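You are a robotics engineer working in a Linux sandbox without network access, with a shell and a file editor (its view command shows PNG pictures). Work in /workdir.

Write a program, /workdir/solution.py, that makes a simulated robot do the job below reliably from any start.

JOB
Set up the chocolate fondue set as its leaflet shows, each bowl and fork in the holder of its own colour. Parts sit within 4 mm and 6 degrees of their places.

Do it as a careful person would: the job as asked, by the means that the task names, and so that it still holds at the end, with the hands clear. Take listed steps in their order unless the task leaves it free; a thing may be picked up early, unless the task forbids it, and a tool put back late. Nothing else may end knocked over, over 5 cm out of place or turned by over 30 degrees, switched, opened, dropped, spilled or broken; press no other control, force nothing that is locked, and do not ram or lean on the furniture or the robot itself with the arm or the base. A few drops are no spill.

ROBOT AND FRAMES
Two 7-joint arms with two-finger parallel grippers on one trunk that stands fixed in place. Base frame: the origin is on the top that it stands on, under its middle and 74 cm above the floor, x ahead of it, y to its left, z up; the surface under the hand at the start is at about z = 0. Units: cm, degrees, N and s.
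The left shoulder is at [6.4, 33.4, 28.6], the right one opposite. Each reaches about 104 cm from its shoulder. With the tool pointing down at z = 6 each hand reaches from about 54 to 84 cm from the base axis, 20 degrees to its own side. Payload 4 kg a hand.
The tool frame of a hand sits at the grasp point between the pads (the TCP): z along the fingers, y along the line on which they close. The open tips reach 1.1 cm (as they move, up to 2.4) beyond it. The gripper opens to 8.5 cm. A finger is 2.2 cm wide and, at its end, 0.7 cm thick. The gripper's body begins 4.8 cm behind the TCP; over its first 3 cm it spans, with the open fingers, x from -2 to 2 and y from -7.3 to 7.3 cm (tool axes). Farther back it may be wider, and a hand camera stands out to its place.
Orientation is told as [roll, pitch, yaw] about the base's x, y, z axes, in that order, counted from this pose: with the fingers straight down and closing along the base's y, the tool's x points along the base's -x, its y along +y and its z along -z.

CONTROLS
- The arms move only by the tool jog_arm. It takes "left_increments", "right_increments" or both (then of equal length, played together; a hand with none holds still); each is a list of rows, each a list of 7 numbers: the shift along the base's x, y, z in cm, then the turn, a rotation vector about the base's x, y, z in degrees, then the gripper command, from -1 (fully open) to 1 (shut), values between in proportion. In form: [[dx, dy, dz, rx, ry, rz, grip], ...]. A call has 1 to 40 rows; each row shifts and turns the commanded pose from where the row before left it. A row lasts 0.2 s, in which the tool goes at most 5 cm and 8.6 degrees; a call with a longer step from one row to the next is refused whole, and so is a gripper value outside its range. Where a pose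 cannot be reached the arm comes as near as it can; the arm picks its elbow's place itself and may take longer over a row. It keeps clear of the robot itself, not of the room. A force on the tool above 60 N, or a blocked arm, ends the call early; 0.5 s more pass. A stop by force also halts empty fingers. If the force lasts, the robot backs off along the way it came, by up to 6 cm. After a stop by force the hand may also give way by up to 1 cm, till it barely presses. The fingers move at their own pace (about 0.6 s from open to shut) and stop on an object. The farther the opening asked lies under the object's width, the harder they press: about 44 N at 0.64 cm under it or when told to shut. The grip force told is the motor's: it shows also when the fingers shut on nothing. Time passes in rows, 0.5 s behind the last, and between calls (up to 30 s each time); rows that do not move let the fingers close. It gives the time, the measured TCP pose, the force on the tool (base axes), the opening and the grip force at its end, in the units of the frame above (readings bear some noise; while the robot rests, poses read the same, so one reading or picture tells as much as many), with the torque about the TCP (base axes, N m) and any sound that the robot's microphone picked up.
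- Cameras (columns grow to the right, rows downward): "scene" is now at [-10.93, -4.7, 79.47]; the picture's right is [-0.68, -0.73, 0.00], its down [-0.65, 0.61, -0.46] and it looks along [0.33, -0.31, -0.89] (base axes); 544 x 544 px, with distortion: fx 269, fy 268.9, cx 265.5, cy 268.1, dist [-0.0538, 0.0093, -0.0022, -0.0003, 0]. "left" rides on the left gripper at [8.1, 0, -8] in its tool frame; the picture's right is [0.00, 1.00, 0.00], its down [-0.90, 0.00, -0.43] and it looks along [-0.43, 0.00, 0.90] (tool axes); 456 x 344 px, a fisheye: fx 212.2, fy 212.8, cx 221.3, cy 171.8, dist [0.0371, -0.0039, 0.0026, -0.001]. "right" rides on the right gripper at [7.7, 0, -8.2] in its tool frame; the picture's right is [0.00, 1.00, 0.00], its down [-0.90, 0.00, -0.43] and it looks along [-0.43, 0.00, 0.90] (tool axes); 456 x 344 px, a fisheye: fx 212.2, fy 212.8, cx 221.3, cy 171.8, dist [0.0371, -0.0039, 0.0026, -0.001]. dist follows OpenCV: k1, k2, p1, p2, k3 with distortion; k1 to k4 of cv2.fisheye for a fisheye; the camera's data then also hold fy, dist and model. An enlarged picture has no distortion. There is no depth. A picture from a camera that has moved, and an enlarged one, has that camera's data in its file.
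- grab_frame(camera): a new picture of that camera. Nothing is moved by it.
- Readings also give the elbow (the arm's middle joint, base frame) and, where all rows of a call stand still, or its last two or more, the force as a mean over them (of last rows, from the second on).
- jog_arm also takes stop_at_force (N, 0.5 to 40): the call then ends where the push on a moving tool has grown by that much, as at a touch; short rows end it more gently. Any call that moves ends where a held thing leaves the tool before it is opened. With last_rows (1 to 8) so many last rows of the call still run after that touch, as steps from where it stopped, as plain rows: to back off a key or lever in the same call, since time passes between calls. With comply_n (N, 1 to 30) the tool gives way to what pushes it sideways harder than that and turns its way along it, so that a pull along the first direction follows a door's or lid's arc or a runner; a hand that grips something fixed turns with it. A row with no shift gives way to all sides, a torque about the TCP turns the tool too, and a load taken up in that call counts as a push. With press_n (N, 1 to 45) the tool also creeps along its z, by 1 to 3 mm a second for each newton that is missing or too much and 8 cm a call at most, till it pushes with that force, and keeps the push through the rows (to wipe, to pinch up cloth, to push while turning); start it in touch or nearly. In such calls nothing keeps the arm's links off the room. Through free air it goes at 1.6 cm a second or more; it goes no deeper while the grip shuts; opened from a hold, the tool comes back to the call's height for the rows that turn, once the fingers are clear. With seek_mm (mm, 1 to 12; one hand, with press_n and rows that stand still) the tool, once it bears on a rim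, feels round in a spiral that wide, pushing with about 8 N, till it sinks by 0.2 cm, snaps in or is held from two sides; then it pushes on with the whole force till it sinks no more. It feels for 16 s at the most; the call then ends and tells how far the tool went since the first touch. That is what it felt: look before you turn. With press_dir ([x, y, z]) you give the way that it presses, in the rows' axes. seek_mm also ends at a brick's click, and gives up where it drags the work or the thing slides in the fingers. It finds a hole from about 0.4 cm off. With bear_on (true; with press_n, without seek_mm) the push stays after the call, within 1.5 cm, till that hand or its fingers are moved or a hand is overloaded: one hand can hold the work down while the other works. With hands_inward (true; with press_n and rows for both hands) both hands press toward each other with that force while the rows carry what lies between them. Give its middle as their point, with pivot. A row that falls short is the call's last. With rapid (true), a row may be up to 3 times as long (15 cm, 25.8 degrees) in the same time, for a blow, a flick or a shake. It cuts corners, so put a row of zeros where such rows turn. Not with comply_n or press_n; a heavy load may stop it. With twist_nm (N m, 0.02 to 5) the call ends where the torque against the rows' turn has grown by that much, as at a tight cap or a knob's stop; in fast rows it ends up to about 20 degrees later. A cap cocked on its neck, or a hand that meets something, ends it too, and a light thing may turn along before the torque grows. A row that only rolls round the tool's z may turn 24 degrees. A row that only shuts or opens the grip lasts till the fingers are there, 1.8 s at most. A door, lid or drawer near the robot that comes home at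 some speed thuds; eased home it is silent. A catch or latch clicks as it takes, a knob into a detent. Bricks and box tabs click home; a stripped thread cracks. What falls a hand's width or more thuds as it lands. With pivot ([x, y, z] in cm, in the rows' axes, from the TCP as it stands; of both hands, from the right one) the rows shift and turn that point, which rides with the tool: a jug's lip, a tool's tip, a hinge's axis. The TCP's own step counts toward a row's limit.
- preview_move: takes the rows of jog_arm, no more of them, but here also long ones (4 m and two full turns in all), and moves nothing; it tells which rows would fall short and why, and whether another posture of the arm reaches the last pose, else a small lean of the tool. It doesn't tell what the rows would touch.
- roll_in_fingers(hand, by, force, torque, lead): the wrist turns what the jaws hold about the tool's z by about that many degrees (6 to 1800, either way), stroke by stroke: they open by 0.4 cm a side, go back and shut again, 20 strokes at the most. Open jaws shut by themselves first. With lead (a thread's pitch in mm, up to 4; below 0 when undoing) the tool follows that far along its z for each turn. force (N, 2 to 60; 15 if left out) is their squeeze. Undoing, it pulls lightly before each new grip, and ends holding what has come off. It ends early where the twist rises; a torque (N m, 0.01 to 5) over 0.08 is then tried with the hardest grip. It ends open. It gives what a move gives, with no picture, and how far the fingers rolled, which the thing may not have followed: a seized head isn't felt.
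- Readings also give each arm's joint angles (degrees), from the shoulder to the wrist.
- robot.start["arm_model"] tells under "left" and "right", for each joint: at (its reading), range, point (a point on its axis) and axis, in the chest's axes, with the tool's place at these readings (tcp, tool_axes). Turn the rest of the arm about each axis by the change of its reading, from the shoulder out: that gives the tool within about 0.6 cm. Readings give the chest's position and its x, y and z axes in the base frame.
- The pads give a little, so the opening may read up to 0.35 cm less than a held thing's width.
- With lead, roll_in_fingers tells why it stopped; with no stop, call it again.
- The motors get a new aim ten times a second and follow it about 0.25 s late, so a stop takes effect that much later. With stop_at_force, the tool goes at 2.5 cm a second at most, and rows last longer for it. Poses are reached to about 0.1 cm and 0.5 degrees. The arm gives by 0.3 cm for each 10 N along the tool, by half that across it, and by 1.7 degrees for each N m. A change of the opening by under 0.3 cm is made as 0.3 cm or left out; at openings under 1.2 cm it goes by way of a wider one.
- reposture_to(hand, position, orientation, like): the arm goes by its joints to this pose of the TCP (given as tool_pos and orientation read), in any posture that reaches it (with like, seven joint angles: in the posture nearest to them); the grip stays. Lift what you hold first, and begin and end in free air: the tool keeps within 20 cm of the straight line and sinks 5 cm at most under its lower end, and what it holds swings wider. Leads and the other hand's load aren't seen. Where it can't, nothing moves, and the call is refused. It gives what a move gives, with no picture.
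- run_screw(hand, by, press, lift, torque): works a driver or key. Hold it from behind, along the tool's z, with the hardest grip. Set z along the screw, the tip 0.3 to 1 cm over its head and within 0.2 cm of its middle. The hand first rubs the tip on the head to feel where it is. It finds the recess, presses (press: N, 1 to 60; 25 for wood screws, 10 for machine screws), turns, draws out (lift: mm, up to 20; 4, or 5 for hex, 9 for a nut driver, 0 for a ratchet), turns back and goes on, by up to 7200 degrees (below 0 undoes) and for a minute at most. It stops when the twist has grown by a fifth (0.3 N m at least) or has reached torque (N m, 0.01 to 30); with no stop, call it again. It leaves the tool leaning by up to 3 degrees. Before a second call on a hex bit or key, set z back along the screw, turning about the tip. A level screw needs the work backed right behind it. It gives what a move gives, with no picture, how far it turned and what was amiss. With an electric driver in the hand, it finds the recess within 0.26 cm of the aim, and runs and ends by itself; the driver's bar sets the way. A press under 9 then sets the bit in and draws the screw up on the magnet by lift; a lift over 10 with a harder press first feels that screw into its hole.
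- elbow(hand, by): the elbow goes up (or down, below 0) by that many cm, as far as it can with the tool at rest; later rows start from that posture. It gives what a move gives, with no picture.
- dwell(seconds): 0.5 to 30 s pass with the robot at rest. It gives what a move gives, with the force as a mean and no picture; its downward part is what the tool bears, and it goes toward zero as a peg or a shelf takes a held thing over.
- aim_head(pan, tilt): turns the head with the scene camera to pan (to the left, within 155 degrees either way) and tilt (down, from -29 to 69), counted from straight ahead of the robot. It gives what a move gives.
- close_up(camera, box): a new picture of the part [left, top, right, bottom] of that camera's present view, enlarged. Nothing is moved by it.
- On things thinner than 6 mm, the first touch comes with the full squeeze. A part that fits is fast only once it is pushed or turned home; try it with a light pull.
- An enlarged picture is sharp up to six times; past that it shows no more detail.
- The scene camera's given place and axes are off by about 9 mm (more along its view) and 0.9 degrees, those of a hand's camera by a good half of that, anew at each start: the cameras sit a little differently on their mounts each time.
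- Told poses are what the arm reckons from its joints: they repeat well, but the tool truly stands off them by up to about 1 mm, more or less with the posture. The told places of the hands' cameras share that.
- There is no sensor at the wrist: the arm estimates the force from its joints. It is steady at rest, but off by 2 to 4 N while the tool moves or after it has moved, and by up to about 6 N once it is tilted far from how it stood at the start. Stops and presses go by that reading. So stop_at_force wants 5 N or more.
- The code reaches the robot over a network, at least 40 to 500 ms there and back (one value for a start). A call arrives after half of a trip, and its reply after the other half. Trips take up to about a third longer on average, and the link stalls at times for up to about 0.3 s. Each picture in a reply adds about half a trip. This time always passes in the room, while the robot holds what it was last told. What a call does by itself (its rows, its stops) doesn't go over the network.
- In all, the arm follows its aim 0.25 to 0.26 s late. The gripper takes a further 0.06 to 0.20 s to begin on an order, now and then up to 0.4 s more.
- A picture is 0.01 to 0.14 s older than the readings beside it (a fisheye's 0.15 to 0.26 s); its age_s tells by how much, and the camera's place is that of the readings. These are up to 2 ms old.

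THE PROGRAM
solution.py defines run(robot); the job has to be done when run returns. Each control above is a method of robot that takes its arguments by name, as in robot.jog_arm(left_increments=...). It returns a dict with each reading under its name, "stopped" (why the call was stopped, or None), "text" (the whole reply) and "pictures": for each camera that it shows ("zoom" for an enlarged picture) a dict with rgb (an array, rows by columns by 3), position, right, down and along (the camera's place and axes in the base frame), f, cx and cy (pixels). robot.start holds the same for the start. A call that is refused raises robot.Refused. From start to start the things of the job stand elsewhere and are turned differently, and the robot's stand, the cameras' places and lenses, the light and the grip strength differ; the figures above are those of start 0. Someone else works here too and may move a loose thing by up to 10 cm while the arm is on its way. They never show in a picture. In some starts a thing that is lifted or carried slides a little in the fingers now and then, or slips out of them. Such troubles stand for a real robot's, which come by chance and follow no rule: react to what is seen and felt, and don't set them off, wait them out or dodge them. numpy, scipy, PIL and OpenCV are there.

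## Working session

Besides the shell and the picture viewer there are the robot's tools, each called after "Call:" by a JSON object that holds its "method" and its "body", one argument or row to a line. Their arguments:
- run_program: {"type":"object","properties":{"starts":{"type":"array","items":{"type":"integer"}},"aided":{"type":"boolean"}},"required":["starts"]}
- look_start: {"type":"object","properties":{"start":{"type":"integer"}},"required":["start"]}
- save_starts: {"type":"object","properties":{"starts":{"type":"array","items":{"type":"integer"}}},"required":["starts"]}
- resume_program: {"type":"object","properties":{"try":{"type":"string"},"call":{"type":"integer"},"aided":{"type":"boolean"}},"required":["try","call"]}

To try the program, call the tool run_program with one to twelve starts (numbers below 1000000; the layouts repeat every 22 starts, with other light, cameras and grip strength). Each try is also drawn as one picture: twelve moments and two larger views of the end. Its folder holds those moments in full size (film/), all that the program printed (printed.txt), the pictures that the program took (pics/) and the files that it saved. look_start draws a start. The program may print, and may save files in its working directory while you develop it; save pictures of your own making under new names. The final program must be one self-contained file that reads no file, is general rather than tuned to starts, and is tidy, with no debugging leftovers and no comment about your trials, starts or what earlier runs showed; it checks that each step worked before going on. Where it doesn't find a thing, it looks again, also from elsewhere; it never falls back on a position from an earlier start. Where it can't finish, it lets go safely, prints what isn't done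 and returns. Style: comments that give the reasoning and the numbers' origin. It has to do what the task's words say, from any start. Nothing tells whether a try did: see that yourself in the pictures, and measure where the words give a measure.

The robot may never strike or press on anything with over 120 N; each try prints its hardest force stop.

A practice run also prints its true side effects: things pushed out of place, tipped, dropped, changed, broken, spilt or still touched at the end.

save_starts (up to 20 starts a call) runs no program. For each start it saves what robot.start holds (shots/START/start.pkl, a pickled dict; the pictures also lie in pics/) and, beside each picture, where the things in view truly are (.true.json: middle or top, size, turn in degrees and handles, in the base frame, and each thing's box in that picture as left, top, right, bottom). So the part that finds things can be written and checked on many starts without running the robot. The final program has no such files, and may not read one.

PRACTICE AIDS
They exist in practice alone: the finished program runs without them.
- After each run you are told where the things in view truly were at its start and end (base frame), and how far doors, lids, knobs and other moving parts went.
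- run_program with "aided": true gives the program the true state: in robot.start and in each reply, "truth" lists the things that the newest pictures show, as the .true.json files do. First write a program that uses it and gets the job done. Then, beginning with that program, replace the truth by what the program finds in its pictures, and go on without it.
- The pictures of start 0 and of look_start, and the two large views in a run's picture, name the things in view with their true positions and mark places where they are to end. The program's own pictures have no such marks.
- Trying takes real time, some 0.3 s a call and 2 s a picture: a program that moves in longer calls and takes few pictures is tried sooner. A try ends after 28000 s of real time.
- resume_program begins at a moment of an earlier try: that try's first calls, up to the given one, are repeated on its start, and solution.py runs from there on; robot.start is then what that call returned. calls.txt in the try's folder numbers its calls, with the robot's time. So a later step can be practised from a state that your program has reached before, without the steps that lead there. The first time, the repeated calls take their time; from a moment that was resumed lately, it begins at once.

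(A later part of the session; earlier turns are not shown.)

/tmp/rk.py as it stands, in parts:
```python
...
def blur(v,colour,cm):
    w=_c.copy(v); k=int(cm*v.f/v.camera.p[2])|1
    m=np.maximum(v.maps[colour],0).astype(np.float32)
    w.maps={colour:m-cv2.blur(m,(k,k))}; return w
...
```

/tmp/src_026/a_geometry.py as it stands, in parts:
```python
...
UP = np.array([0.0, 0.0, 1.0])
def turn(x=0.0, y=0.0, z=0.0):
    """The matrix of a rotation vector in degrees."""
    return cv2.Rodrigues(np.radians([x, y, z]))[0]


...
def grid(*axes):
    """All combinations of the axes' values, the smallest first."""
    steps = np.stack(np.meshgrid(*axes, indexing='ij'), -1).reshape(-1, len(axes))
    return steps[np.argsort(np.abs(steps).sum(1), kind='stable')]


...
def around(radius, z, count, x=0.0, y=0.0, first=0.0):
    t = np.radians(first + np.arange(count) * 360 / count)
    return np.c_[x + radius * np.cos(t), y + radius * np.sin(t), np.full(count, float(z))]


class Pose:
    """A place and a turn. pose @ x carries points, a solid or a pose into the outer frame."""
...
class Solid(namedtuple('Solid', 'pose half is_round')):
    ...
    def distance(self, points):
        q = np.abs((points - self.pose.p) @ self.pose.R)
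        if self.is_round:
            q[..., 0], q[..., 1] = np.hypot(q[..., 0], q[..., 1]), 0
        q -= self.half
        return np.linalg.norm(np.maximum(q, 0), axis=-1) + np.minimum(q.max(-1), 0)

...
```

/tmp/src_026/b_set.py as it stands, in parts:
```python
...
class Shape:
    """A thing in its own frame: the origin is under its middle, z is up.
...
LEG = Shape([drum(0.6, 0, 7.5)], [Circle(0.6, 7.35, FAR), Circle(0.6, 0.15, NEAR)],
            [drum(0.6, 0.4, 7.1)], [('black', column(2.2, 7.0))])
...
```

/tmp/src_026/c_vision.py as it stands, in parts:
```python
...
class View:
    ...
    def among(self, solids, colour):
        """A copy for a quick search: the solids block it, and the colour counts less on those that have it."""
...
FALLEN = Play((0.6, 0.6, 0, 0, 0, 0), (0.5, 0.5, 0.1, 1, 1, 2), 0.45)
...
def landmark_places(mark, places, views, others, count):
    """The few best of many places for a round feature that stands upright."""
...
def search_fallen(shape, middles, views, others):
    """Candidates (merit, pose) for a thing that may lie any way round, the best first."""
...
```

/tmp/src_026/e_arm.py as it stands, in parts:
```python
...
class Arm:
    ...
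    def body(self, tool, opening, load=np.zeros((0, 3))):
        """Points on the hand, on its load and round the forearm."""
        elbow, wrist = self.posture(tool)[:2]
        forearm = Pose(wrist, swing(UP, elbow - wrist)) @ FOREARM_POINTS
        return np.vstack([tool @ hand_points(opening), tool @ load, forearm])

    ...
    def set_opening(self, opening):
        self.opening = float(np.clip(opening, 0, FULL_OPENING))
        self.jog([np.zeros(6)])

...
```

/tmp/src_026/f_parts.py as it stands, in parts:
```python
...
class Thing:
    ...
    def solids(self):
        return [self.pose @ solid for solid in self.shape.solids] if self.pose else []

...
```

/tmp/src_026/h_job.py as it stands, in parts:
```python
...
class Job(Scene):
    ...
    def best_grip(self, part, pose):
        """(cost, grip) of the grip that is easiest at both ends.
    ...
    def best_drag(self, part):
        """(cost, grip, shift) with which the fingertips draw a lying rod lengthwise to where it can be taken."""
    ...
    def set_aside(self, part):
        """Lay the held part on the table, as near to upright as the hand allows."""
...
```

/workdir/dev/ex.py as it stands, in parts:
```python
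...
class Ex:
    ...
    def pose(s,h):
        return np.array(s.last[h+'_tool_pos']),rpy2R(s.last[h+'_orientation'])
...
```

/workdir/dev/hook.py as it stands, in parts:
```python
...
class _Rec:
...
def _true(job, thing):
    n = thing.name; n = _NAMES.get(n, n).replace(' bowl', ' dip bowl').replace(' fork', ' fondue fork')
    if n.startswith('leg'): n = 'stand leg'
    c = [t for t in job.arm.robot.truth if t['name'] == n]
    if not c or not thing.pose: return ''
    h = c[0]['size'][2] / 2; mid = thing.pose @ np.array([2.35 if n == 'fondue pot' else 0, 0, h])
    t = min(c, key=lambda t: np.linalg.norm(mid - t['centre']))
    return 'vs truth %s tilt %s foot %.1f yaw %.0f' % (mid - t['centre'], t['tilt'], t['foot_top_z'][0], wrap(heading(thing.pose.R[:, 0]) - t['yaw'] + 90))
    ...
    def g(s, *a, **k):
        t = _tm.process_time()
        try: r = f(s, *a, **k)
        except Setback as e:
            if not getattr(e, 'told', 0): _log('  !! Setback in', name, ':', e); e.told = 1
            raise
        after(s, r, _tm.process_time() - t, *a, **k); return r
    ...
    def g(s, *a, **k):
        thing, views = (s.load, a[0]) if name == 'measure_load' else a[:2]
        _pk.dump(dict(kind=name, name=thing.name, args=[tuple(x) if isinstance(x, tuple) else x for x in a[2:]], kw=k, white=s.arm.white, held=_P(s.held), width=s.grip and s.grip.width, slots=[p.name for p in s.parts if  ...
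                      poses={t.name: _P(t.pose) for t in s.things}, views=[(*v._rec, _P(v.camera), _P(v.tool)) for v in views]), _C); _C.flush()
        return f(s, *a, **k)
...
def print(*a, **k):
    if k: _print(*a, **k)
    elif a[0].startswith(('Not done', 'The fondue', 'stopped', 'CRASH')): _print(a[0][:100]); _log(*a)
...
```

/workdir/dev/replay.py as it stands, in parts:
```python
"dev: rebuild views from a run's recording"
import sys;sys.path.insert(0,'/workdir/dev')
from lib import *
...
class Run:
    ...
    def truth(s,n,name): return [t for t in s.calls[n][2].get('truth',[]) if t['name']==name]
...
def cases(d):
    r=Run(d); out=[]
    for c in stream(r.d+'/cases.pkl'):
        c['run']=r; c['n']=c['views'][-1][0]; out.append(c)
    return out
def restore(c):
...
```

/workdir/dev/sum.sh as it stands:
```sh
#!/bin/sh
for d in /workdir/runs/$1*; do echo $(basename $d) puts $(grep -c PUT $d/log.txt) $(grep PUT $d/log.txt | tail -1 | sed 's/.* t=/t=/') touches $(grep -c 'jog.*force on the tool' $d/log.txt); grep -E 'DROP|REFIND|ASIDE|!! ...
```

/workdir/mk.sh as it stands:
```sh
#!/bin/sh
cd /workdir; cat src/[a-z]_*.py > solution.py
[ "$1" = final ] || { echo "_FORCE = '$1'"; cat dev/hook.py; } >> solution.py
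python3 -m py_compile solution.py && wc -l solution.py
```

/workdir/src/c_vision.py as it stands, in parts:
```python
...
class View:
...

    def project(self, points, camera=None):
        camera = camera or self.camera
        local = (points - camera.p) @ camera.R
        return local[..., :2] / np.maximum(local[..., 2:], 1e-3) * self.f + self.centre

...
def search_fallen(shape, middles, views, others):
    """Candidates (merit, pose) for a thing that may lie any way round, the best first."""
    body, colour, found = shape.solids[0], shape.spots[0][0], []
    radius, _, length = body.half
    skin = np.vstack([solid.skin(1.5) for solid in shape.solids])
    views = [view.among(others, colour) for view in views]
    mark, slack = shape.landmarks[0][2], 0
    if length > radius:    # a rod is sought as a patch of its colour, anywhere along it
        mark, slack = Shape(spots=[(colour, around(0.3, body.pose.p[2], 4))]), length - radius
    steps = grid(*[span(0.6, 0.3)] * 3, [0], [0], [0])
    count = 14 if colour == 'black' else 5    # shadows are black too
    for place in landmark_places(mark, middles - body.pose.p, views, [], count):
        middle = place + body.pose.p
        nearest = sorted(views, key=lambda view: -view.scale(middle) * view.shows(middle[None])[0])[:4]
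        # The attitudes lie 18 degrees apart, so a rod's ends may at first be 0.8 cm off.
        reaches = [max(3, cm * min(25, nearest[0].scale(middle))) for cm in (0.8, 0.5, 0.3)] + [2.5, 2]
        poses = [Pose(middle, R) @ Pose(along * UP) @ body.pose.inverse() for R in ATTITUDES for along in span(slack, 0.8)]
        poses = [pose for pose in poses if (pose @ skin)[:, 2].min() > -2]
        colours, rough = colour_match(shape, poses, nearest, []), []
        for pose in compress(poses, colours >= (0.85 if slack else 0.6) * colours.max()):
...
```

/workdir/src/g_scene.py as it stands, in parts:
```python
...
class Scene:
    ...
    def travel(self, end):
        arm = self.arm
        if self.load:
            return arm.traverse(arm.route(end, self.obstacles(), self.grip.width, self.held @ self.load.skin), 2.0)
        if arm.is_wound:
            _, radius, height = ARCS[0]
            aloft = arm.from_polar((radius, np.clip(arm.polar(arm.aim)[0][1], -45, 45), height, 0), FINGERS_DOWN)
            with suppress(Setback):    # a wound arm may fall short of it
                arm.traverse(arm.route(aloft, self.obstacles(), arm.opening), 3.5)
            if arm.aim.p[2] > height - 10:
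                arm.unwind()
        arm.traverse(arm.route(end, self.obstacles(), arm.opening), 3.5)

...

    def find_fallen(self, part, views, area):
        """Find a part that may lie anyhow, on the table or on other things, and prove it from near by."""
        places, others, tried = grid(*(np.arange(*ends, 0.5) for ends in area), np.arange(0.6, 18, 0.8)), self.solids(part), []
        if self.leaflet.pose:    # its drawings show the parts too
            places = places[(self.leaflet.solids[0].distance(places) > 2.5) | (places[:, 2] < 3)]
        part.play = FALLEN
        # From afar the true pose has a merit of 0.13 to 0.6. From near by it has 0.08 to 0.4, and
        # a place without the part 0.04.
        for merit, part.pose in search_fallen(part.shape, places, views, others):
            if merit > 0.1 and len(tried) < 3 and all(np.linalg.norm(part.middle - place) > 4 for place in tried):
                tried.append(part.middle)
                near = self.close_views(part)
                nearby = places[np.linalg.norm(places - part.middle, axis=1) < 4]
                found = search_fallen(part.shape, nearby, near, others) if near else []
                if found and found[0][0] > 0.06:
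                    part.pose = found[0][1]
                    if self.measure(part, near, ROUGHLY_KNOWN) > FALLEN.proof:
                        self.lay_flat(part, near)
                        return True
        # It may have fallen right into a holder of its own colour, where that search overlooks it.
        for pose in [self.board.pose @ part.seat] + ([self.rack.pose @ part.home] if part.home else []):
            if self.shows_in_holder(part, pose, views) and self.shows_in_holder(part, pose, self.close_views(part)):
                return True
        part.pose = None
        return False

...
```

View /tmp/a.png

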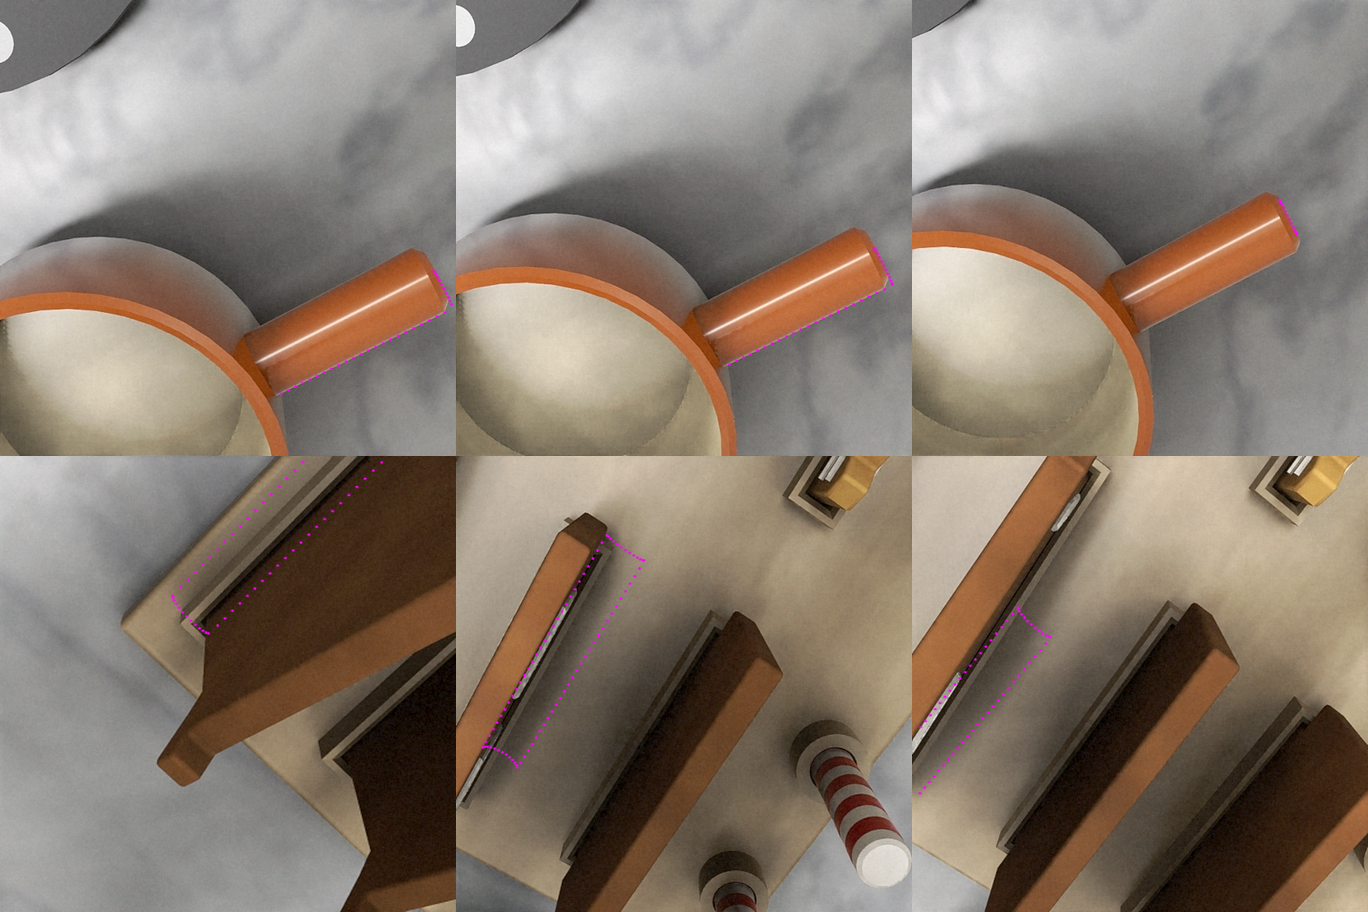

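```bash
cd /workdir && for d in runs/02[1-6]_*; do awk -v d=$(basename $d) '/cands/{far=c; c=$2} /measure/{if(!m)m=$0} /cands/{m=""} /REFIND.*True/{split(m,a," "); print d, $2,$3, "far",far,"near",c, substr(m,11,22), substr($0,index($0,"#"),90)}' $d/log.txt; done | cut -c1-170 | sed 's/  */ /g' | awk '{print}' | sort -k2,3 | cut -c1-150 | head -90
```

```text
023_start23 blue bowl far 0.42 near 0.27 blue bowl 0.93 [ 41.78 #192 [ 41.78 -35.06 -0.08] tilt 0.2 [([41.7, -35.1, 1.6], 0)] cpu 5.0
024_start13 blue bowl far 0.49 near 0.16 blue bowl 0.76 [ 7.47 #647 [ 7.47 -19.55 2.94] tilt 176.1 [([7.4, -19.5, 1.6], 180)] cpu 6.8
024_start13 blue bowl far 0.51 near 0.15 blue bowl 0.79 [ 6.7 #523 [ 6.7 -23.39 2.85] tilt 175.9 [([6.7, -23.3, 1.6], 180)] cpu 5.3
024_start13 blue bowl far 0.56 near 0.15 blue bowl 0.75 [ 6.68 #585 [ 6.68 -23.51 2.9 ] tilt 175.7 [([6.7, -23.4, 1.6], 180)] cpu 5.6
024_start13 blue bowl far 0.57 near 0.15 blue bowl 0.76 [ 6.65 #616 [ 6.65 -23.64 2.81] tilt 175.6 [] cpu 5.5
024_start13 blue bowl far 0.57 near 0.15 blue bowl 0.77 [ 6.74 #554 [ 6.74 -23.44 2.96] tilt 176.0 [([6.8, -23.3, 1.6], 180)] cpu 5.8
024_start15 blue bowl far 0.57 near 0.29 blue bowl 0.97 [ 28.33 #428 [ 28.33 -17.47 0.61] tilt 15.7 [([28.7, -17.6, 2.2], 16)] cpu 4.7
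024_start16 blue bowl far 0.74 near 0.30 blue bowl 0.97 [35.51 #453 [35.51 -5.73 -0.06] tilt 0.3 [([35.6, -5.7, 1.6], 0)] cpu 5.0
024_start16 blue bowl far 0.74 near 0.34 blue bowl 0.92 [39.57 #478 [39.57 -1.54 -0.09] tilt 0.4 [([39.6, -1.6, 1.6], 0)] cpu 5.8
024_start19 blue bowl far 0.14 near 0.13 blue bowl 0.69 [ 41.67 #402 [ 41.67 -53.36 2.7 ] tilt 88.8 [([40.5, -54.4, 2.7], 90)] cpu 5.7
024_start19 blue bowl far 0.23 near 0.10 blue bowl 0.67 [ 21.56 #369 [ 21.56 -39.62 4.32] tilt 90.3 [([20.5, -38.4, 4.3], 90)] cpu 4.6
024_start15 blue fork far 0.18 near 0.09 blue fork 0.93 [ 40.62 #581 [ 40.62 -45.54 1.57] tilt 5.5 [] cpu 3.4
023_start13 burner cup far 0.61 near 0.21 burner cup 0.88 [ 7.4 #107 [ 7.46 -52.35 -0.09] tilt 0.6 [([7.5, -52.3, 1.1], 0)] cpu 8.2
023_start13 burner cup far 0.63 near 0.22 burner cup 0.73 [ 7.4 #54 [ 7.46 -52.33 -0.09] tilt 0.6 [([7.5, -52.3, 1.1], 0)] cpu 9.0
023_start13 burner cup far 0.66 near 0.20 burner cup 0.79 [ 7.4 #80 [ 7.44 -52.36 -0.09] tilt 1.2 [([7.5, -52.3, 1.1], 0)] cpu 8.2
024_start13 burner cup far 0.54 near 0.18 burner cup 0.93 [ 21.0 #54 [ 21.07 -46.73 1.92] tilt 8.8 [([21.1, -46.6, 3.0], 9)] cpu 8.3
024_start15 burner cup far 0.22 near 0.08 burner cup 0.90 [ 31.9 #54 [ 31.95 -42.98 2.08] tilt 1.0 [([31.9, -42.9, 3.2], 0)] cpu 6.0
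024_start16 burner cup far 0.60 near 0.20 burner cup 0.91 [ 7.9 #62 [ 7.98 -44.72 -0.08] tilt 0.4 [([8.0, -44.7, 1.1], 0)] cpu 8.5
024_start19 burner cup far 0.75 near 0.23 burner cup 0.92 [ 38.3 #53 [ 38.39 -39.59 -0.01] tilt 1.3 [([38.5, -39.6, 1.1], 0)] cpu 8.7
026_start32 burner cup far 0.67 near 0.24 burner cup 0.91 [ 38.4 #73 [ 38.49 -61.16 0.05] tilt 0.4 [([38.5, -61.1, 1.1], 0)] cpu 16.1
023_start16 green bowl far 0.56 near 0.25 green bowl 0.92 [ 41.3 #250 [ 41.34 -29.26 -0.04] tilt 0.4 [([41.4, -29.2, 1.6], 0)] cpu 5.7
024_start13 green bowl far 0.11 near 0.13 green bowl 0.83 [ 32.7 #719 [ 32.75 -30.71 1.55] tilt 2.4 [([32.6, -30.8, 3.2], 0)] cpu 4.2
024_start15 green bowl far 0.66 near 0.28 green bowl 0.97 [ 35.5 #519 [ 35.57 -20.91 -0.06] tilt 0.1 [([35.5, -20.9, 1.6], 0)] cpu 4.8
024_start16 green bowl far 0.68 near 0.28 green bowl 0.94 [ 39.8 #569 [ 39.83 -27.94 -0.14] tilt 0.3 [([39.9, -27.9, 1.6], 0)] cpu 4.9
024_start19 green bowl far 0.62 near 0.29 green bowl 0.97 [35.19 #495 [35.19 -9.32 -0.03] tilt 0.2 [([35.2, -9.3, 1.6], 0)] cpu 4.2
021_start12 green fork far 0.21 near 0.17 green fork 0.70 [ 22. #59 [ 22. -33.72 2.19] tilt 90.3 [([29.7, -35.3, 2.2], 90)] cpu 6.8
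021_start12 green fork far 0.22 near 0.12 green fork 0.56 [ 19.2 #18 [ 19.27 -34.06 2.55] tilt 91.7 [([27.0, -35.7, 2.3], 91)] cpu 5.1
021_start12 green fork far 0.33 near 0.21 green fork 0.58 [ 39.3 #93 [ 39.35 -71.88 0.65] tilt 90.3 [([32.1, -74.5, 0.6], 90)] cpu 5.3
022_start7 green fork far 0.19 near 0.14 green fork 0.68 [ 27.6 #37 [ 27.61 -30.5 2. ] tilt 89.5 [([28.7, -38.1, 2.2], 90)] cpu 5.4
022_start7 green fork far 0.19 near 0.17 green fork 0.52 [ 29.7 #18 [ 29.7 -30.63 4.32] tilt 100.3 [([28.7, -38.1, 2.2], 90)] cpu 5.8
022_start7 green fork far 0.30 near 0.23 green fork 0.65 [ 33.3 #71 [ 33.31 -77.75 0.67] tilt 90.5 [([26.1, -80.4, 0.6], 90)] cpu 4.5
024_start13 leg 2 far 0.50 near 0.24 leg 2 0.82 [24.98 -9.7 #350 [24.98 -9.71 0.23] tilt 83.5 [([27.9, -36.1, 5.4], 0), ([28.0, -12.3, 0.6], 90), ([1
024_start13 leg 2 far 0.53 near 0.26 leg 2 0.83 [ 30.67 -19 #174 [ 30.67 -19.12 0.48] tilt 88.4 [([27.9, -36.1, 5.4], 0), ([33.5, -21.8, 0.6], 90), 
024_start13 leg 2 far 0.55 near 0.24 leg 2 0.85 [ 25.53 -23 #233 [ 25.53 -23.44 0.51] tilt 89.9 [([27.9, -36.1, 5.4], 0), ([27.4, -20.2, 0.6], 90), 
024_start13 leg 2 far 0.56 near 0.22 leg 2 0.84 [ 24.09 -26 #206 [ 24.09 -26. 0.42] tilt 89.9 [([27.9, -36.1, 5.4], 0), ([26.0, -22.7, 0.6], 90), 
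024_start13 leg 2 far 0.59 near 0.24 leg 2 0.78 [ 28.53 -19 #266 [ 28.53 -19.57 0.55] tilt 89.9 [([27.9, -36.1, 5.4], 0), ([31.9, -18.4, 0.6], 90), 
024_start13 leg 2 far 0.59 near 0.24 leg 2 0.80 [ 28.66 -19 #299 [ 28.66 -19.73 0.5 ] tilt 89.9 [([27.9, -36.1, 5.4], 0), ([31.9, -18.5, 0.6], 90), 
024_start15 leg 2 far 0.44 near 0.22 leg 2 0.82 [ 31.06 -10 #177 [ 31.06 -10.51 0.64] tilt 89.8 [([25.7, -38.8, 5.4], 0), ([34.7, -11.0, 0.6], 90), 
024_start15 leg 2 far 0.46 near 0.22 leg 2 0.83 [ 25.76 -17 #360 [ 25.76 -17.9 0.38] tilt 88.8 [([25.7, -38.8, 5.4], 0), ([23.8, -14.5, 0.6], 90), 
024_start15 leg 2 far 0.46 near 0.23 leg 2 0.82 [ 32.18 -23 #308 [ 32.18 -23.49 0.55] tilt 88.4 [([25.7, -38.8, 5.4], 0), ([34.0, -26.7, 0.6], 90), 
024_start15 leg 2 far 0.47 near 0.23 leg 2 0.80 [ 31.03 -14 #243 [ 31.03 -14.23 0.46] tilt 87.7 [([25.7, -38.8, 5.4], 0), ([33.9, -16.7, 0.6], 90), 
024_start15 leg 2 far 0.47 near 0.24 leg 2 0.85 [ 34.7 -20 #210 [ 34.7 -20.62 0.41] tilt 89.1 [([25.7, -38.8, 5.4], 0), ([34.0, -16.7, 0.6], 90), 
024_start15 leg 2 far 0.51 near 0.23 leg 2 0.82 [ 31.01 -19 #275 [ 31.01 -19.32 0.5 ] tilt 90.0 [([25.7, -38.8, 5.4], 0), ([33.8, -16.8, 0.6], 90), 
024_start16 leg 2 far 0.48 near 0.22 leg 2 0.80 [ 22.71 -19 #244 [ 22.71 -19.52 0.51] tilt 89.1 [([28.0, -35.6, 5.4], 0), ([26.1, -21.4, 0.6], 90), 
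024_start16 leg 2 far 0.48 near 0.25 leg 2 0.80 [ 35.49 -24 #277 [ 35.49 -24.9 0.46] tilt 90.0 [([28.0, -35.6, 5.4], 0), ([36.2, -21.1, 0.6], 90), 
024_start16 leg 2 far 0.49 near 0.25 leg 2 0.81 [ 35.84 -22 #304 [ 35.84 -22.18 0.4 ] tilt 89.7 [([28.0, -35.6, 5.4], 0), ([36.5, -18.3, 0.6], 90), 
024_start16 leg 2 far 0.49 near 0.25 leg 2 0.82 [ 36.41 -19 #331 [ 36.41 -19.36 0.49] tilt 90.0 [([28.0, -35.6, 5.4], 0), ([37.1, -15.6, 0.6], 90), 
024_start16 leg 2 far 0.53 near 0.23 leg 2 0.77 [ 37.09 -13 #390 [ 37.09 -13.34 0.5 ] tilt 90.0 [([28.0, -35.6, 5.4], 0), ([40.5, -12.1, 0.6], 90), 
024_start16 leg 2 far 0.55 near 0.23 leg 2 0.77 [ 34.61 -14 #363 [ 34.61 -14.57 0.46] tilt 90.1 [([28.0, -35.6, 5.4], 0), ([38.0, -13.3, 0.6], 90), 
024_start19 leg 2 far 0.03 near 0.06 leg 2 0.51 [ 6.08 -55 #264 [ 6.08 -55.91 2.02] tilt 88.8 [([27.3, -30.2, 5.4], 0), ([16.4, -4.8, 4.6], 0), ([
025_start13 leg 2 far 0.48 near 0.17 leg 2 0.76 [ 16.2 -19 #118 [ 16.2 -19.76 1.48] tilt 90.2 [([27.9, -36.1, 5.4], 0), ([19.7, -18.3, 1.4], 90), 
025_start13 leg 2 far 0.51 near 0.25 leg 2 0.80 [ 40.86 -22 #151 [ 40.9 -22.15 0.6 ] tilt 90.0 [([27.9, -36.1, 5.4], 0), ([40.2, -18.4, 0.6], 90), 
025_start15 leg 2 far 0.48 near 0.24 leg 2 0.82 [ 41.94 -57 #154 [ 41.93 -57.62 0.6 ] tilt 90.0 [([25.7, -38.8, 5.4], 0), ([40.0, -60.8, 0.6], 90), 
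025_start15 leg 2 far 0.53 near 0.23 leg 2 0.83 [ 22.32 -18 #121 [ 22.31 -18.98 0.6 ] tilt 90.0 [([25.7, -38.8, 5.4], 0), ([26.1, -19.5, 0.6], 90), 
025_start16 leg 2 far 0.43 near 0.23 leg 2 0.79 [ 24.31 -26 #123 [ 24.31 -26.47 0.59] tilt 90.1 [([27.9, -35.7, 5.4], 0), ([27.4, -24.6, 0.6], 90), 
025_start16 leg 2 far 0.49 near 0.25 leg 2 0.82 [ 41.92 -55 #156 [ 41.9 -56.03 0.6 ] tilt 90.0 [([27.9, -35.7, 5.4], 0), ([40.0, -59.3, 0.6], 90), 
025_start16 leg 2 far 0.58 near 0.28 leg 2 0.83 [ 45.41 -49 #183 [ 45.41 -49.59 0.27] tilt 74.2 [([27.9, -35.7, 5.4], 0), ([43.6, -52.9, 0.6], 90), 
025_start19 leg 2 far near leg 2 0.20 [ 19.18 -34 #114 [16.37 -4.89 0.76] tilt 0.3 [([27.2, -30.2, 5.4], 0), ([16.3, -4.8, 4.6], 0), ([16.8
026_start32 leg 2 far 0.12 near 0.09 leg 2 0.52 [ 6.91 -75 #287 [ 6.91 -75.99 1.64] tilt 90.8 [([27.7, -36.1, 5.4], 0), ([13.3, -16.1, 1.4], 90), 
026_start32 leg 2 far 0.12 near 0.10 leg 2 0.59 [ 6.69 -76 #269 [ 6.69 -76.11 2.65] tilt 91.2 [([27.7, -36.1, 5.4], 0), ([13.3, -16.1, 1.4], 90), 
026_start32 leg 2 far 0.15 near 0.10 leg 2 0.58 [ 6.38 -76 #235 [ 6.38 -76.18 1.99] tilt 91.3 [([27.7, -36.1, 5.4], 0), ([13.3, -16.1, 1.4], 90), 
026_start32 leg 2 far 0.16 near 0.10 leg 2 0.57 [ 6.74 -76 #305 [ 6.74 -76.02 2.56] tilt 91.1 [([27.7, -36.1, 5.4], 0), ([13.3, -16.1, 1.4], 90), 
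026_start32 leg 2 far 0.18 near 0.10 leg 2 0.53 [26.92 13.8 #388 [26.92 13.83 1.13] tilt 93.4 [([27.7, -36.1, 5.4], 0), ([13.3, -16.1, 1.4], 90), ([1
026_start32 leg 2 far 0.23 near 0.10 leg 2 0.58 [22.65 10.9 #406 [22.65 10.95 1.86] tilt 103.6 [([27.7, -36.1, 5.4], 0), ([13.3, -16.1, 1.4], 90), ([
026_start32 leg 2 far 0.24 near 0.07 leg 2 0.57 [17.12 4.3 #369 [17.12 4.39 1.39] tilt 90.0 [([27.7, -36.1, 5.4], 0), ([13.3, -16.1, 1.4], 90), ([1
026_start31 leg 3 far near 0.06 leg 3 0.03 [ 29.66 -46 #148 [ 20.51 -11.93 0.74] tilt 0.2 [([29.5, -37.2, 5.4], 0), ([21.8, -41.7, 5.4], 0), ([
025_start13 lid True far 0.63 near 0.29 lid 0.76 [ 36.29 -57.6 #422 [ 36.29 -57.69 0.43] tilt 6.6 [([36.3, -57.9, 2.3], 6)] cpu 5.5
025_start15 lid True far 0.67 near 0.33 lid 0.95 [ 38.03 -73.0 #415 [ 38.03 -73.01 0.06] tilt 0.1 [([38.1, -72.9, 1.8], 0)] cpu 6.1
025_start19 lid True far 0.20 near 0.14 lid 0.85 [ 31.25 -44.7 #426 [ 31.25 -44.73 5.71] tilt 170.7 [([31.4, -44.8, 4.5], 179)] cpu 10.8
025_start19 lid True far 0.23 near 0.13 lid 0.95 [ 31.33 -44.7 #368 [ 31.33 -44.7 5.24] tilt 166.0 [([31.4, -44.8, 4.5], 179)] cpu 6.2
025_start19 lid True far 0.24 near 0.12 lid 0.92 [ 31.3 -44.6 #489 [ 31.3 -44.69 6.11] tilt 173.9 [([31.4, -44.8, 4.5], 179)] cpu 7.7
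025_start19 lid True far 0.24 near 0.13 lid 0.87 [ 31.27 -44.7 #444 [ 31.27 -44.7 6.25] tilt 174.3 [([31.4, -44.8, 4.5], 179)] cpu 7.0
025_start19 lid True far 0.25 near 0.10 lid 0.47 [ 31.33 -44.7 #462 [ 31.33 -44.75 4.74] tilt 1.2 [([31.4, -44.8, 4.5], 179)] cpu 7.4
025_start19 lid True far 0.25 near 0.12 lid 0.95 [ 31.31 -44.6 #386 [ 31.31 -44.69 5.54] tilt 167.6 [([31.4, -44.8, 4.5], 179)] cpu 6.4
026_start31 lid True far 0.48 near 0.24 lid 0.71 [ 37.98 -78.9 #323 [ 37.98 -78.98 -0.05] tilt 0.6 [([38.0, -79.0, 1.8], 0)] cpu 8.2
025_start13 pot True far 0.62 near 0.44 pot 0.85 [ 11.64 -70.8 #371 [ 11.64 -70.87 -0.04] tilt 0.6 [([9.8, -72.3, 3.3], 0)] cpu 3.1
025_start15 pot True far 0.68 near 0.45 pot 1.00 [ 9.96 -66.9 #367 [ 9.96 -66.9 -0.02] tilt 0.2 [([7.6, -67.1, 3.3], 0)] cpu 2.9
025_start19 pot True far 0.58 near 0.35 pot 0.83 [ 14.03 -70.6 #320 [ 14.03 -70.64 -0.05] tilt 0.9 [([14.3, -68.3, 3.3], 0)] cpu 3.0
025_start13 pot ring far 0.40 near 0.18 pot ring 0.62 [ 29.81 #229 [ 29.81 -50.98 4.05] tilt 27.8 [([30.2, -51.1, 4.9], 28)] cpu 6.1
025_start15 pot ring far 0.77 near 0.37 pot ring 0.90 [ 31.64 #227 [ 31.64 -63.02 0.01] tilt 0.1 [([31.6, -62.9, 0.9], 0)] cpu 6.1
025_start19 pot ring far 0.64 near 0.31 pot ring 0.86 [ 35.02 #186 [ 35.02 -40.2 0.87] tilt 10.5 [([35.2, -40.2, 1.8], 10)] cpu 5.3
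026_start29 red bowl far 0.66 near 0.29 red bowl 0.95 [ 41.72 #223 [ 41.72 -44.95 -0.12] tilt 0.4 [([41.8, -44.9, 1.6], 0)] cpu 12.4
023_start19 tea light far 0.66 near 0.20 tea light 0.94 [ 33.04 #69 [ 33.04 -53.87 1.61] tilt 179.2 [([33.1, -53.9, 0.8], 0)] cpu 7.6
023_start19 tea light far 0.67 near 0.21 tea light 0.94 [ 32.96 #99 [ 32.96 -53.85 1.63] tilt 179.2 [([33.0, -53.9, 0.8], 0)] cpu 7.7
023_start19 tea light far 0.67 near 0.22 tea light 0.93 [ 32.97 #129 [ 32.97 -53.83 1.65] tilt 179.5 [([33.0, -53.9, 0.8], 0)] cpu 8.2
024_start13 tea light far 0.38 near 0.14 tea light 0.95 [ 34.62 #102 [ 34.62 -48.46 2.08] tilt 13.0 [([34.5, -48.6, 2.8], 13)] cpu 7.2
024_start15 tea light far 0.51 near 0.17 tea light 0.94 [ 34.65 #102 [ 34.65 -47.91 1.93] tilt 10.4 [([34.5, -47.7, 2.7], 11)] cpu 7.7
024_start19 tea light far 0.73 near 0.19 tea light 0.87 [ 32.74 #101 [ 32.74 -53.22 -0.18] tilt 0.6 [([32.8, -53.3, 0.8], 180)] cpu 8.0
023_start23 yellow fork far 0.23 near 0.18 yellow fork 0.64 [25.7 #397 [25.7 -8.04 0.99] tilt 91.8 [([33.0, -5.6, 0.8], 91)] cpu 3.5
023_start23 yellow fork far 0.28 near 0.23 yellow fork 0.56 [ 37. #431 [ 37.36 -70.47 0.92] tilt 91.8 [([29.9, -72.9, 0.6], 90)] cpu 4.5
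```

```bash
cd /workdir && python3 - <<'E'
import sys; sys.path.insert(0,'dev'); from ed import *
sub(C,'''    def project(self, points, camera=None):''','''    def slender(self, colour):
        """A copy in which the colour counts as far as it stands out from the 5 cm round it, as a rod's does."""
        view, share = copy(self), np.maximum(self.maps[colour], 0).astype(np.float32)
        view.maps = {colour: share - cv2.blur(share, (int(5 * self.f / self.camera.p[2]) | 1,) * 2)}
        return view

    def project(self, points, camera=None):''')
sub(C,'''    mark, slack = shape.landmarks[0][2], 0
    if length > radius:    # a rod is sought as a patch of its colour, anywhere along it
        mark, slack = Shape(spots=[(colour, around(0.3, body.pose.p[2], 4))]), length - radius
''','''    mark, marked, slack = shape.landmarks[0][2], views, 0
    if length > radius:    # a rod is sought as a patch of its colour, anywhere along it
        mark, slack = Shape(spots=[(colour, around(0.3, body.pose.p[2], 4))]), length - radius
        marked = [view.slender(colour) for view in views]
''')
sub(C,'''    count = 14 if colour == 'black' else 5    # shadows are black too
    for place in landmark_places(mark, middles - body.pose.p, views, [], count):''','''    count = 10 if colour == 'black' else 5    # shadows are black too
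    for place in landmark_places(mark, middles - body.pose.p, marked, [], count):''')
sub(G,'''        places, others, tried = grid(*(np.arange(*ends, 0.5) for ends in area), np.arange(0.6, 18, 0.8)), self.solids(part), []
''','''        places = grid(*(np.arange(*ends, 0.5) for ends in area), np.arange(0.6, 18, 0.8))
        places = places[self.unknown.distance(places) > 0]
''')
sub(G,'''        part.play = FALLEN
        # From afar the true pose has a merit of 0.13 to 0.6. From near by it has 0.08 to 0.4, and
        # a place without the part 0.04.
''','''        part.play, others, tried = FALLEN, self.solids(part), []
        # From afar the true pose has a merit of 0.13 to 0.6. From near by it has 0.08 to 0.4, and
        # a place without the part 0.04. A leg has 0.17 or more, and a shadow along an edge 0.1.
        least = 0.13 if part.shape is LEG else 0.06
''')
sub(G,"found[0][0] > 0.06:","found[0][0] > least:")
sub(J,'''        arm = self.arm
        if self.holding:
            self.set_aside(part)''','''        arm = self.arm
        if self.load:    # fingers that have lost a wide part take a moment to meet
            arm.set_opening(0)
        if self.holding:
            self.set_aside(part)''')
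E
cat > /tmp/rkf.py <<'E'
import sys;sys.path.insert(0,'/workdir/dev')
from replay import *
for d in sys.argv[1:]:
    seen=set()
    for c in cases(d):
        if c['kind']!='find_fallen' or not c['name'].endswith('fork'): continue
        T=[x for v in c['views'] for x in c['run'].truth(v[0],c['name'].replace(' fork',' fondue fork'))]
        if not T: continue
        T=T[-1]; key=(tuple(np.round(np.array(T['centre'])/3)),len(c['views']))
        if key in seen or len(c['views'])>8 or T['centre'][2]<0: continue
        seen.add(key)
        j,t,V=restore(c); col=t.name.split()[0]
        places=grid(*(np.arange(*e,0.5) for e in c['args'][0]),np.arange(0.6,18,0.8))
        if j.leaflet.pose: places=places[(j.leaflet.solids[0].distance(places) > 2.5) | (places[:, 2] < 3)]
        W=[v.among(j.solids(t),col) for v in V]; body=t.shape.solids[0]
        mark=Shape(spots=[(col, around(0.3, body.pose.p[2], 4))]); out=[]
        for name,X in ('plain',W),('slender',[w.slender(col) for w in W]):
            P=np.array(landmark_places(mark,places-body.pose.p,X,[],10)).reshape(-1,3)+body.pose.p
            dd=P-T['centre']; ok=(np.linalg.norm(dd,axis=1)<8)&((np.abs(dd[:,2])<1.2) if T['tilt']>80 else True)
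            out.append('%s %s'%(name,ok.argmax() if ok.any() else '--'))
        print(d,c['n'],col,len(V),T['centre'],T['tilt'],*out,flush=True)
E
export OMP_NUM_THREADS=1 OPENBLAS_NUM_THREADS=1; (timeout 400 python3 /tmp/rkf.py 018_start12 018_start8 023_start23 019_start12 017_start10 > /tmp/r1.txt 2>&1 & timeout 400 python3 /tmp/rkf.py 018_start7 019_start7 017_start11 > /tmp/r2.txt 2>&1; wait); cat /tmp/r1.txt /tmp/r2.txt | awk '{print $(NF-2), $NF}' | sort | uniq -c;  cat /tmp/r1.txt /tmp/r2.txt | grep -v 'plain 0 slender 0'
```

```text
     30 0 0
      1 0 1
      1 1 1
      1 2 2
018_start12 933 yellow 5 [16.5, -37.0, 2.2] 90 plain 2 slender 2
018_start8 616 red 8 [22.1, -10.7, 0.6] 90 plain 0 slender 1
018_start8 867 yellow 5 [11.1, -21.9, 0.9] 86 plain 1 slender 1
```

```bash
cd /workdir && cat dev/resume.py && cat > /tmp/v3.py <<'E'
import sys;sys.path.insert(0,'/workdir/dev')
from replay import *
cs=[c for c in cases('026_start32') if c['kind']=='find_fallen' and c['name']=='leg 2']
j,t,V=restore(cs[0]); t0=time.time()
places=grid(*(np.arange(*e,0.5) for e in cs[0]['args'][0]),np.arange(0.6,18,0.8)); places=places[j.unknown.distance(places)>0]
F=search_fallen(t.shape,places,V,j.solids(t)); print(time.time()-t0,[(round(m,2),(p@(3.75*UP)).round(1)) for m,p in F[:5]])
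t.pose=F[0][1]; t.slot=None; t.play=FALLEN
for k in range(2):
    t0=time.time(); c,g=j.best_grip(t,t.pose); print(c,g and (g.kind,g.way),time.time()-t0)
    t.pose=t.pose@Pose(2*LEG.solids[0].pose.p,turn(x=180))
t0=time.time(); c,g,s=j.best_drag(t); print(c,g and g.kind,s,time.time()-t0)
E
python3 /tmp/v3.py
```

```text
"dev: python3 dev/resume.py RUN CALL 'part,part' : build a solution.py that goes on from that call of a run"
import sys,base64,subprocess;sys.path.insert(0,'/workdir/dev')
from replay import *
d,n,names=sys.argv[1],int(sys.argv[2]),sys.argv[3].split(',')
c=[c for c in cases(d) if c['n']<=n][-1]; r=c['run']; st=dict(r.calls[0][2]); st.pop('truth',None)
st['pictures']={'right':dict(st['pictures']['right'],rgb=None)}
first=[c for c in cases(d) if c['kind']=='measure'][0]; j,_,_=restore(first)
ys=np.vstack([t.bounds() for t in (j.board,j.rack,*j.parts)])[:,1]
last=[x[2] for x in r.calls[:n+1] if 'right_grip_width' in x[2]][-1]; last={k:v for k,v in last.items() if k not in('pictures','truth')}
S=dict(start=st,last=last,ys=(ys.min(),ys.max()),seat=(r.seat.p,r.seat.R),names=names,**{k:c[k] for k in('poses','slots','rests','white')})
subprocess.run(['/workdir/mk.sh',sys.argv[4] if len(sys.argv)>4 else ''])
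open('/workdir/solution.py','a').write('''
import base64 as _b64
_ST = _pk.loads(_b64.b64decode(%r))
def _run(robot):
    _ST['start']['pictures']['right']['rgb'] = np.zeros((344, 456, 3)); robot.start = _ST['start']
    j = Job(robot); a = j.arm; P = lambda t: None if t is None else Pose(*t)
    a.readings = _ST['last']; a.aim = a.tool; a.white = _ST['white']; a.seat = P(_ST['seat']); a.opening = min(8.5, a.width)
    _log('  seat', a.seat.p, turn_vector(a.seat.R))
    for t in j.things: t.pose = P(_ST['poses'][t.name])
    for q in j.parts: q.slot = q.slot if q.name in _ST['slots'] else None; q.rest = P(_ST['rests'][q.name])
    lo, hi = _ST['ys']; j.unknown = block((8, 50), (hi + 2.5, 60), (0, 14)); j.inner_table = block((5, 43), (lo + 1, hi), (-1, 20))
    for i, n in enumerate(_ST['names']): j.settle([p for p in j.parts if p.name == n][0], lost=i == 0)
    print('Not done: ' + ', '.join(p.name for p in j.parts if not p.rest))
'''%base64.b64encode(pickle.dumps(S)))
10.219799041748047 [(np.float64(0.43), array([ 13.2, -16.1,   1.4])), (np.float64(0.43), array([ 13.2, -16.1,   1.4])), (np.float64(0.43), array([ 13.2, -16.1,   1.4])), (np.float64(0.43), array([ 13.2, -16.1,   1.4])), (np.float64(0.42), array([ 13.2, -16.1,   1.4]))]
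29.348479091967082 ((np.float64(1.2), 1.15, 0.4, 0, np.int64(-9), -12), array([0., 0., 1.])) 0.9630827903747559
61.92072862968373 ((np.float64(1.2), -1.15, 0.4, 0, np.int64(9), 0), array([0., 0., 1.])) 1.2195844650268555
28.78495132474057 (np.float64(1.2), 0.8, -0.42, 180, np.int64(27), -12) [ 2.61  1.47 -0.  ] 7.425555229187012
```

```bash
cd /workdir && python3 dev/resume.py 026_start32 149 'leg 2,leg 3'
```

```text
1852 solution.py
```

Call:
{"method": "resume_program", "body": {
  "try": "026_start32",
  "call": 149,
  "aided": true
}}

```text
start 32: the program ran to its end; ended at 504 s after 95 calls; force stops 0; side effects: none; picture: runs/027_start32/film.png
truly, at the start (base frame, cm): fondue board middle [25.3, -40.7, 3.8], turned 92.0 degrees; burner cup middle [38.5, -61.5, 1.1], turned 43.0 degrees; tea light middle [41.3, -51.2, 0.8], turned -10.0 degrees; stand leg middle [12.3, -19.7, 4.6], turned 90.0 degrees; stand leg middle [12.3, -14.7, 4.6], turned 90.0 degrees; stand leg middle [12.4, -9.7, 4.6], turned 90.0 degrees; pot ring middle [22.3, -68.5, 0.9], turned 81.0 degrees; fondue pot middle [7.2, -68.1, 3.3], turned 5.0 degrees; fondue pot lid middle [37.0, -72.5, 1.8], turned 173.0 degrees; green dip bowl middle [29.0, -2.0, 1.6], turned 169.0 degrees; green fondue fork middle [7.6, -17.0, 8.5], turned 90.0 degrees; yellow dip bowl middle [39.4, -13.0, 1.6], turned -102.0 degrees; yellow fondue fork middle [7.6, -12.4, 8.5], turned 90.0 degrees; red dip bowl middle [8.0, -47.4, 1.6], turned 97.0 degrees; red fondue fork middle [7.6, -7.8, 8.5], turned 90.0 degrees; blue dip bowl middle [26.3, -19.3, 1.6], turned -101.0 degrees
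truly, at the end (base frame, cm): fondue board middle [25.3, -40.7, 3.8], turned 92.0 degrees; burner cup middle [25.3, -40.6, 2.7], turned 11.0 degrees; tea light middle [25.3, -40.6, 3.8], turned -8.0 degrees; stand leg middle [27.7, -36.1, 5.4], turned 72.0 degrees; stand leg middle [20.1, -40.8, 5.4], turned 69.0 degrees; stand leg middle [28.0, -45.1, 5.4], turned 44.0 degrees; pot ring middle [22.3, -68.5, 0.9], turned 81.0 degrees; fondue pot middle [7.2, -68.1, 3.3], turned 5.0 degrees; fondue pot lid middle [37.0, -72.5, 1.8], turned 173.0 degrees; green dip bowl middle [29.0, -2.0, 1.6], turned 169.0 degrees; green fondue fork middle [7.5, -17.0, 8.5], turned 90.0 degrees; yellow dip bowl middle [39.4, -13.0, 1.6], turned -102.0 degrees; yellow fondue fork middle [7.6, -12.4, 8.5], turned 90.0 degrees; red dip bowl middle [8.0, -47.4, 1.6], turned 97.0 degrees; red fondue fork middle [7.6, -7.8, 8.5], turned 90.0 degrees; blue dip bowl middle [26.3, -19.3, 1.6], turned -101.0 degrees
Not done: pot ring, blue bowl, red bowl, yellow bowl, green bowl, pot, lid, blue fork, red fork, yel
```

```bash
cd /workdir; dev/sum.sh 027 | cut -c1-220; grep -E '^==|measure leg|load|SEAT|ASIDE' runs/027_start32/log.txt | cut -c1-190
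```

```text
027_start32 puts 2 t=503 touches 2
   [leg 2 #12]  !! Setback in take : it is not where it was
   [leg 2 #27]  !! Setback in take : it is not where it was
   [leg 2 #27]  REFIND leg 2 True #48 [ 9.95 -17.95 1.46] tilt 91.4 [([27.7, -36.1, 5.4], 0), ([13.3, -16.1, 1.4], 90), ([12.4, -9.7, 4.6], 0)] cpu 15.5
== leg 2 #12 [ 11.83 -14.7    0.8 ] tilt 0.0 cost 2.1 polar [ 19.36  71.4    7.99 -65.45] lean 25 slant 25 w 1.2 way [0. 0. 1.] cpu 0.5
  measure leg 2 0.45 [ 10.86 -16.06   0.79] tilt 1.2 vs truth [-2.37  0.04  3.14] tilt 90 foot 0.6 yaw -34
== leg 2 #27 [ 11.95 -14.68   0.8 ] tilt 0.0 cost 2.1 polar [ 19.42  71.1    7.99 -64.27] lean 25 slant 25 w 1.2 way [0. 0. 1.] cpu 0.4
  measure leg 2 0.45 [ 10.88 -16.02   0.81] tilt 1.0 vs truth [-2.48  0.05  3.16] tilt 90 foot 0.6 yaw -33
  measure leg 2 0.86 [  9.95 -17.95   1.46] tilt 91.4 vs truth [-0.08 -0.02 -0.04] tilt 90 foot 0.6 yaw -179
== leg 2 #48 [  9.95 -17.95   1.46] tilt 91.4 cost 28.4 polar [ 22.09  61.1    3.41 148.14] lean 15 slant 82 w 1.2 way [0. 0. 1.] cpu 1.0
== leg 2 #48 [ 16.49 -14.29   1.27] tilt 88.6 cost 62.4 polar [ 21.86  60.09   3.45 -30.85] lean 9 slant 98 w 1.2 way [0. 0. 1.] cpu 0.9
  measure leg 2 0.71 [  9.86 -17.99   1.4 ] tilt 91.4 vs truth [-0.17 -0.06 -0.09] tilt 90 foot 0.6 yaw -179
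  measure leg 2 0.75 [  9.87 -18.03   1.32] tilt 91.4 vs truth [-0.16 -0.1  -0.17] tilt 90 foot 0.6 yaw -178
  measure leg 2 0.70 [  9.86 -18.     1.4 ] tilt 91.3 vs truth [-0.16 -0.07 -0.09] tilt 90 foot 0.6 yaw -178
  load 0.82 held [ 7.77 -0.1   2.88] [ 0.   -0.6  -0.89] slid [ 0.06 -0.06  0.09] vs truth [ 0.15  0.07 -0.2 ] tilt 178 foot 6.8 yaw 83 cpu 0.2
  measure leg 2 0.90 [ 20.15 -40.85   1.51] tilt 0.5 vs truth [ 0.06 -0.02 -0.14] tilt 180 foot 1.6 yaw 83
  SEAT leg 2 True [0.06 0.04 0.46 0.  ]
== leg 3 #73 [12.22 -9.68  0.8 ] tilt 0.0 cost 1.3 polar [ 24.27  74.57   7.95 -57.75] lean 15 slant 15 w 1.2 way [0. 0. 1.] cpu 0.7
  measure leg 3 0.98 [12.28 -9.63  0.8 ] tilt 0.2 vs truth [-0.01  0.06 -0.05] tilt 0 foot 0.8 yaw -3
  measure leg 3 1.00 [12.25 -9.69  0.81] tilt 0.2 vs truth [-0.04  0.   -0.04] tilt 0 foot 0.8 yaw -3
  measure leg 3 0.96 [12.24 -9.68  0.84] tilt 0.8 vs truth [-0.01  0.03 -0.01] tilt 0 foot 0.8 yaw -3
  load 0.95 held [1.68 0.02 6.76] [-0.03  1.57  0.04] slid [ 0.14  0.02 -0.06] vs truth [ 0.06 -0.02  0.04] tilt 1 foot 6.6 yaw -3 cpu 0.2
  measure leg 3 0.97 [ 27.98 -45.08   1.6 ] tilt 0.1 vs truth [-0.01  0.01 -0.05] tilt 0 foot 1.6 yaw -3
  SEAT leg 3 True [ 0.08 -0.01  0.08  0.  ]
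```

```bash
cd /workdir && ./mk.sh final && awk 'length>120{print FILENAME":"FNR": "length}' src/*.py; python3 -m pyflakes solution.py 2>&1 | head; python3 - <<'E'
import ast,re
s=open('/workdir/solution.py').read(); t=ast.parse(s)
names=[n.name for n in ast.walk(t) if isinstance(n,(ast.FunctionDef,ast.ClassDef))]+[x.id for n in t.body if isinstance(n,ast.Assign) for x in ast.walk(n.targets[0]) if isinstance(x,ast.Name)]
print([n for n in set(names) if len(re.findall(r'\b'+n+r'\b',s))<2])
attrs={n.attr for n in ast.walk(t) if isinstance(n,ast.Attribute) and isinstance(n.ctx,ast.Store)}-{n.attr for n in ast.walk(t) if isinstance(n,ast.Attribute) and isinstance(n.ctx,ast.Load)}
print(attrs)
E
```

```text
1703 solution.py
src/c_vision.py:231: 121
src/c_vision.py:299: 123
src/g_scene.py:81: 125
src/h_job.py:67: 126
src/h_job.py:248: 124
src/h_job.py:278: 121
src/h_job.py:280: 155
python3.13: No module named pyflakes
['__matmul__']
set()
```

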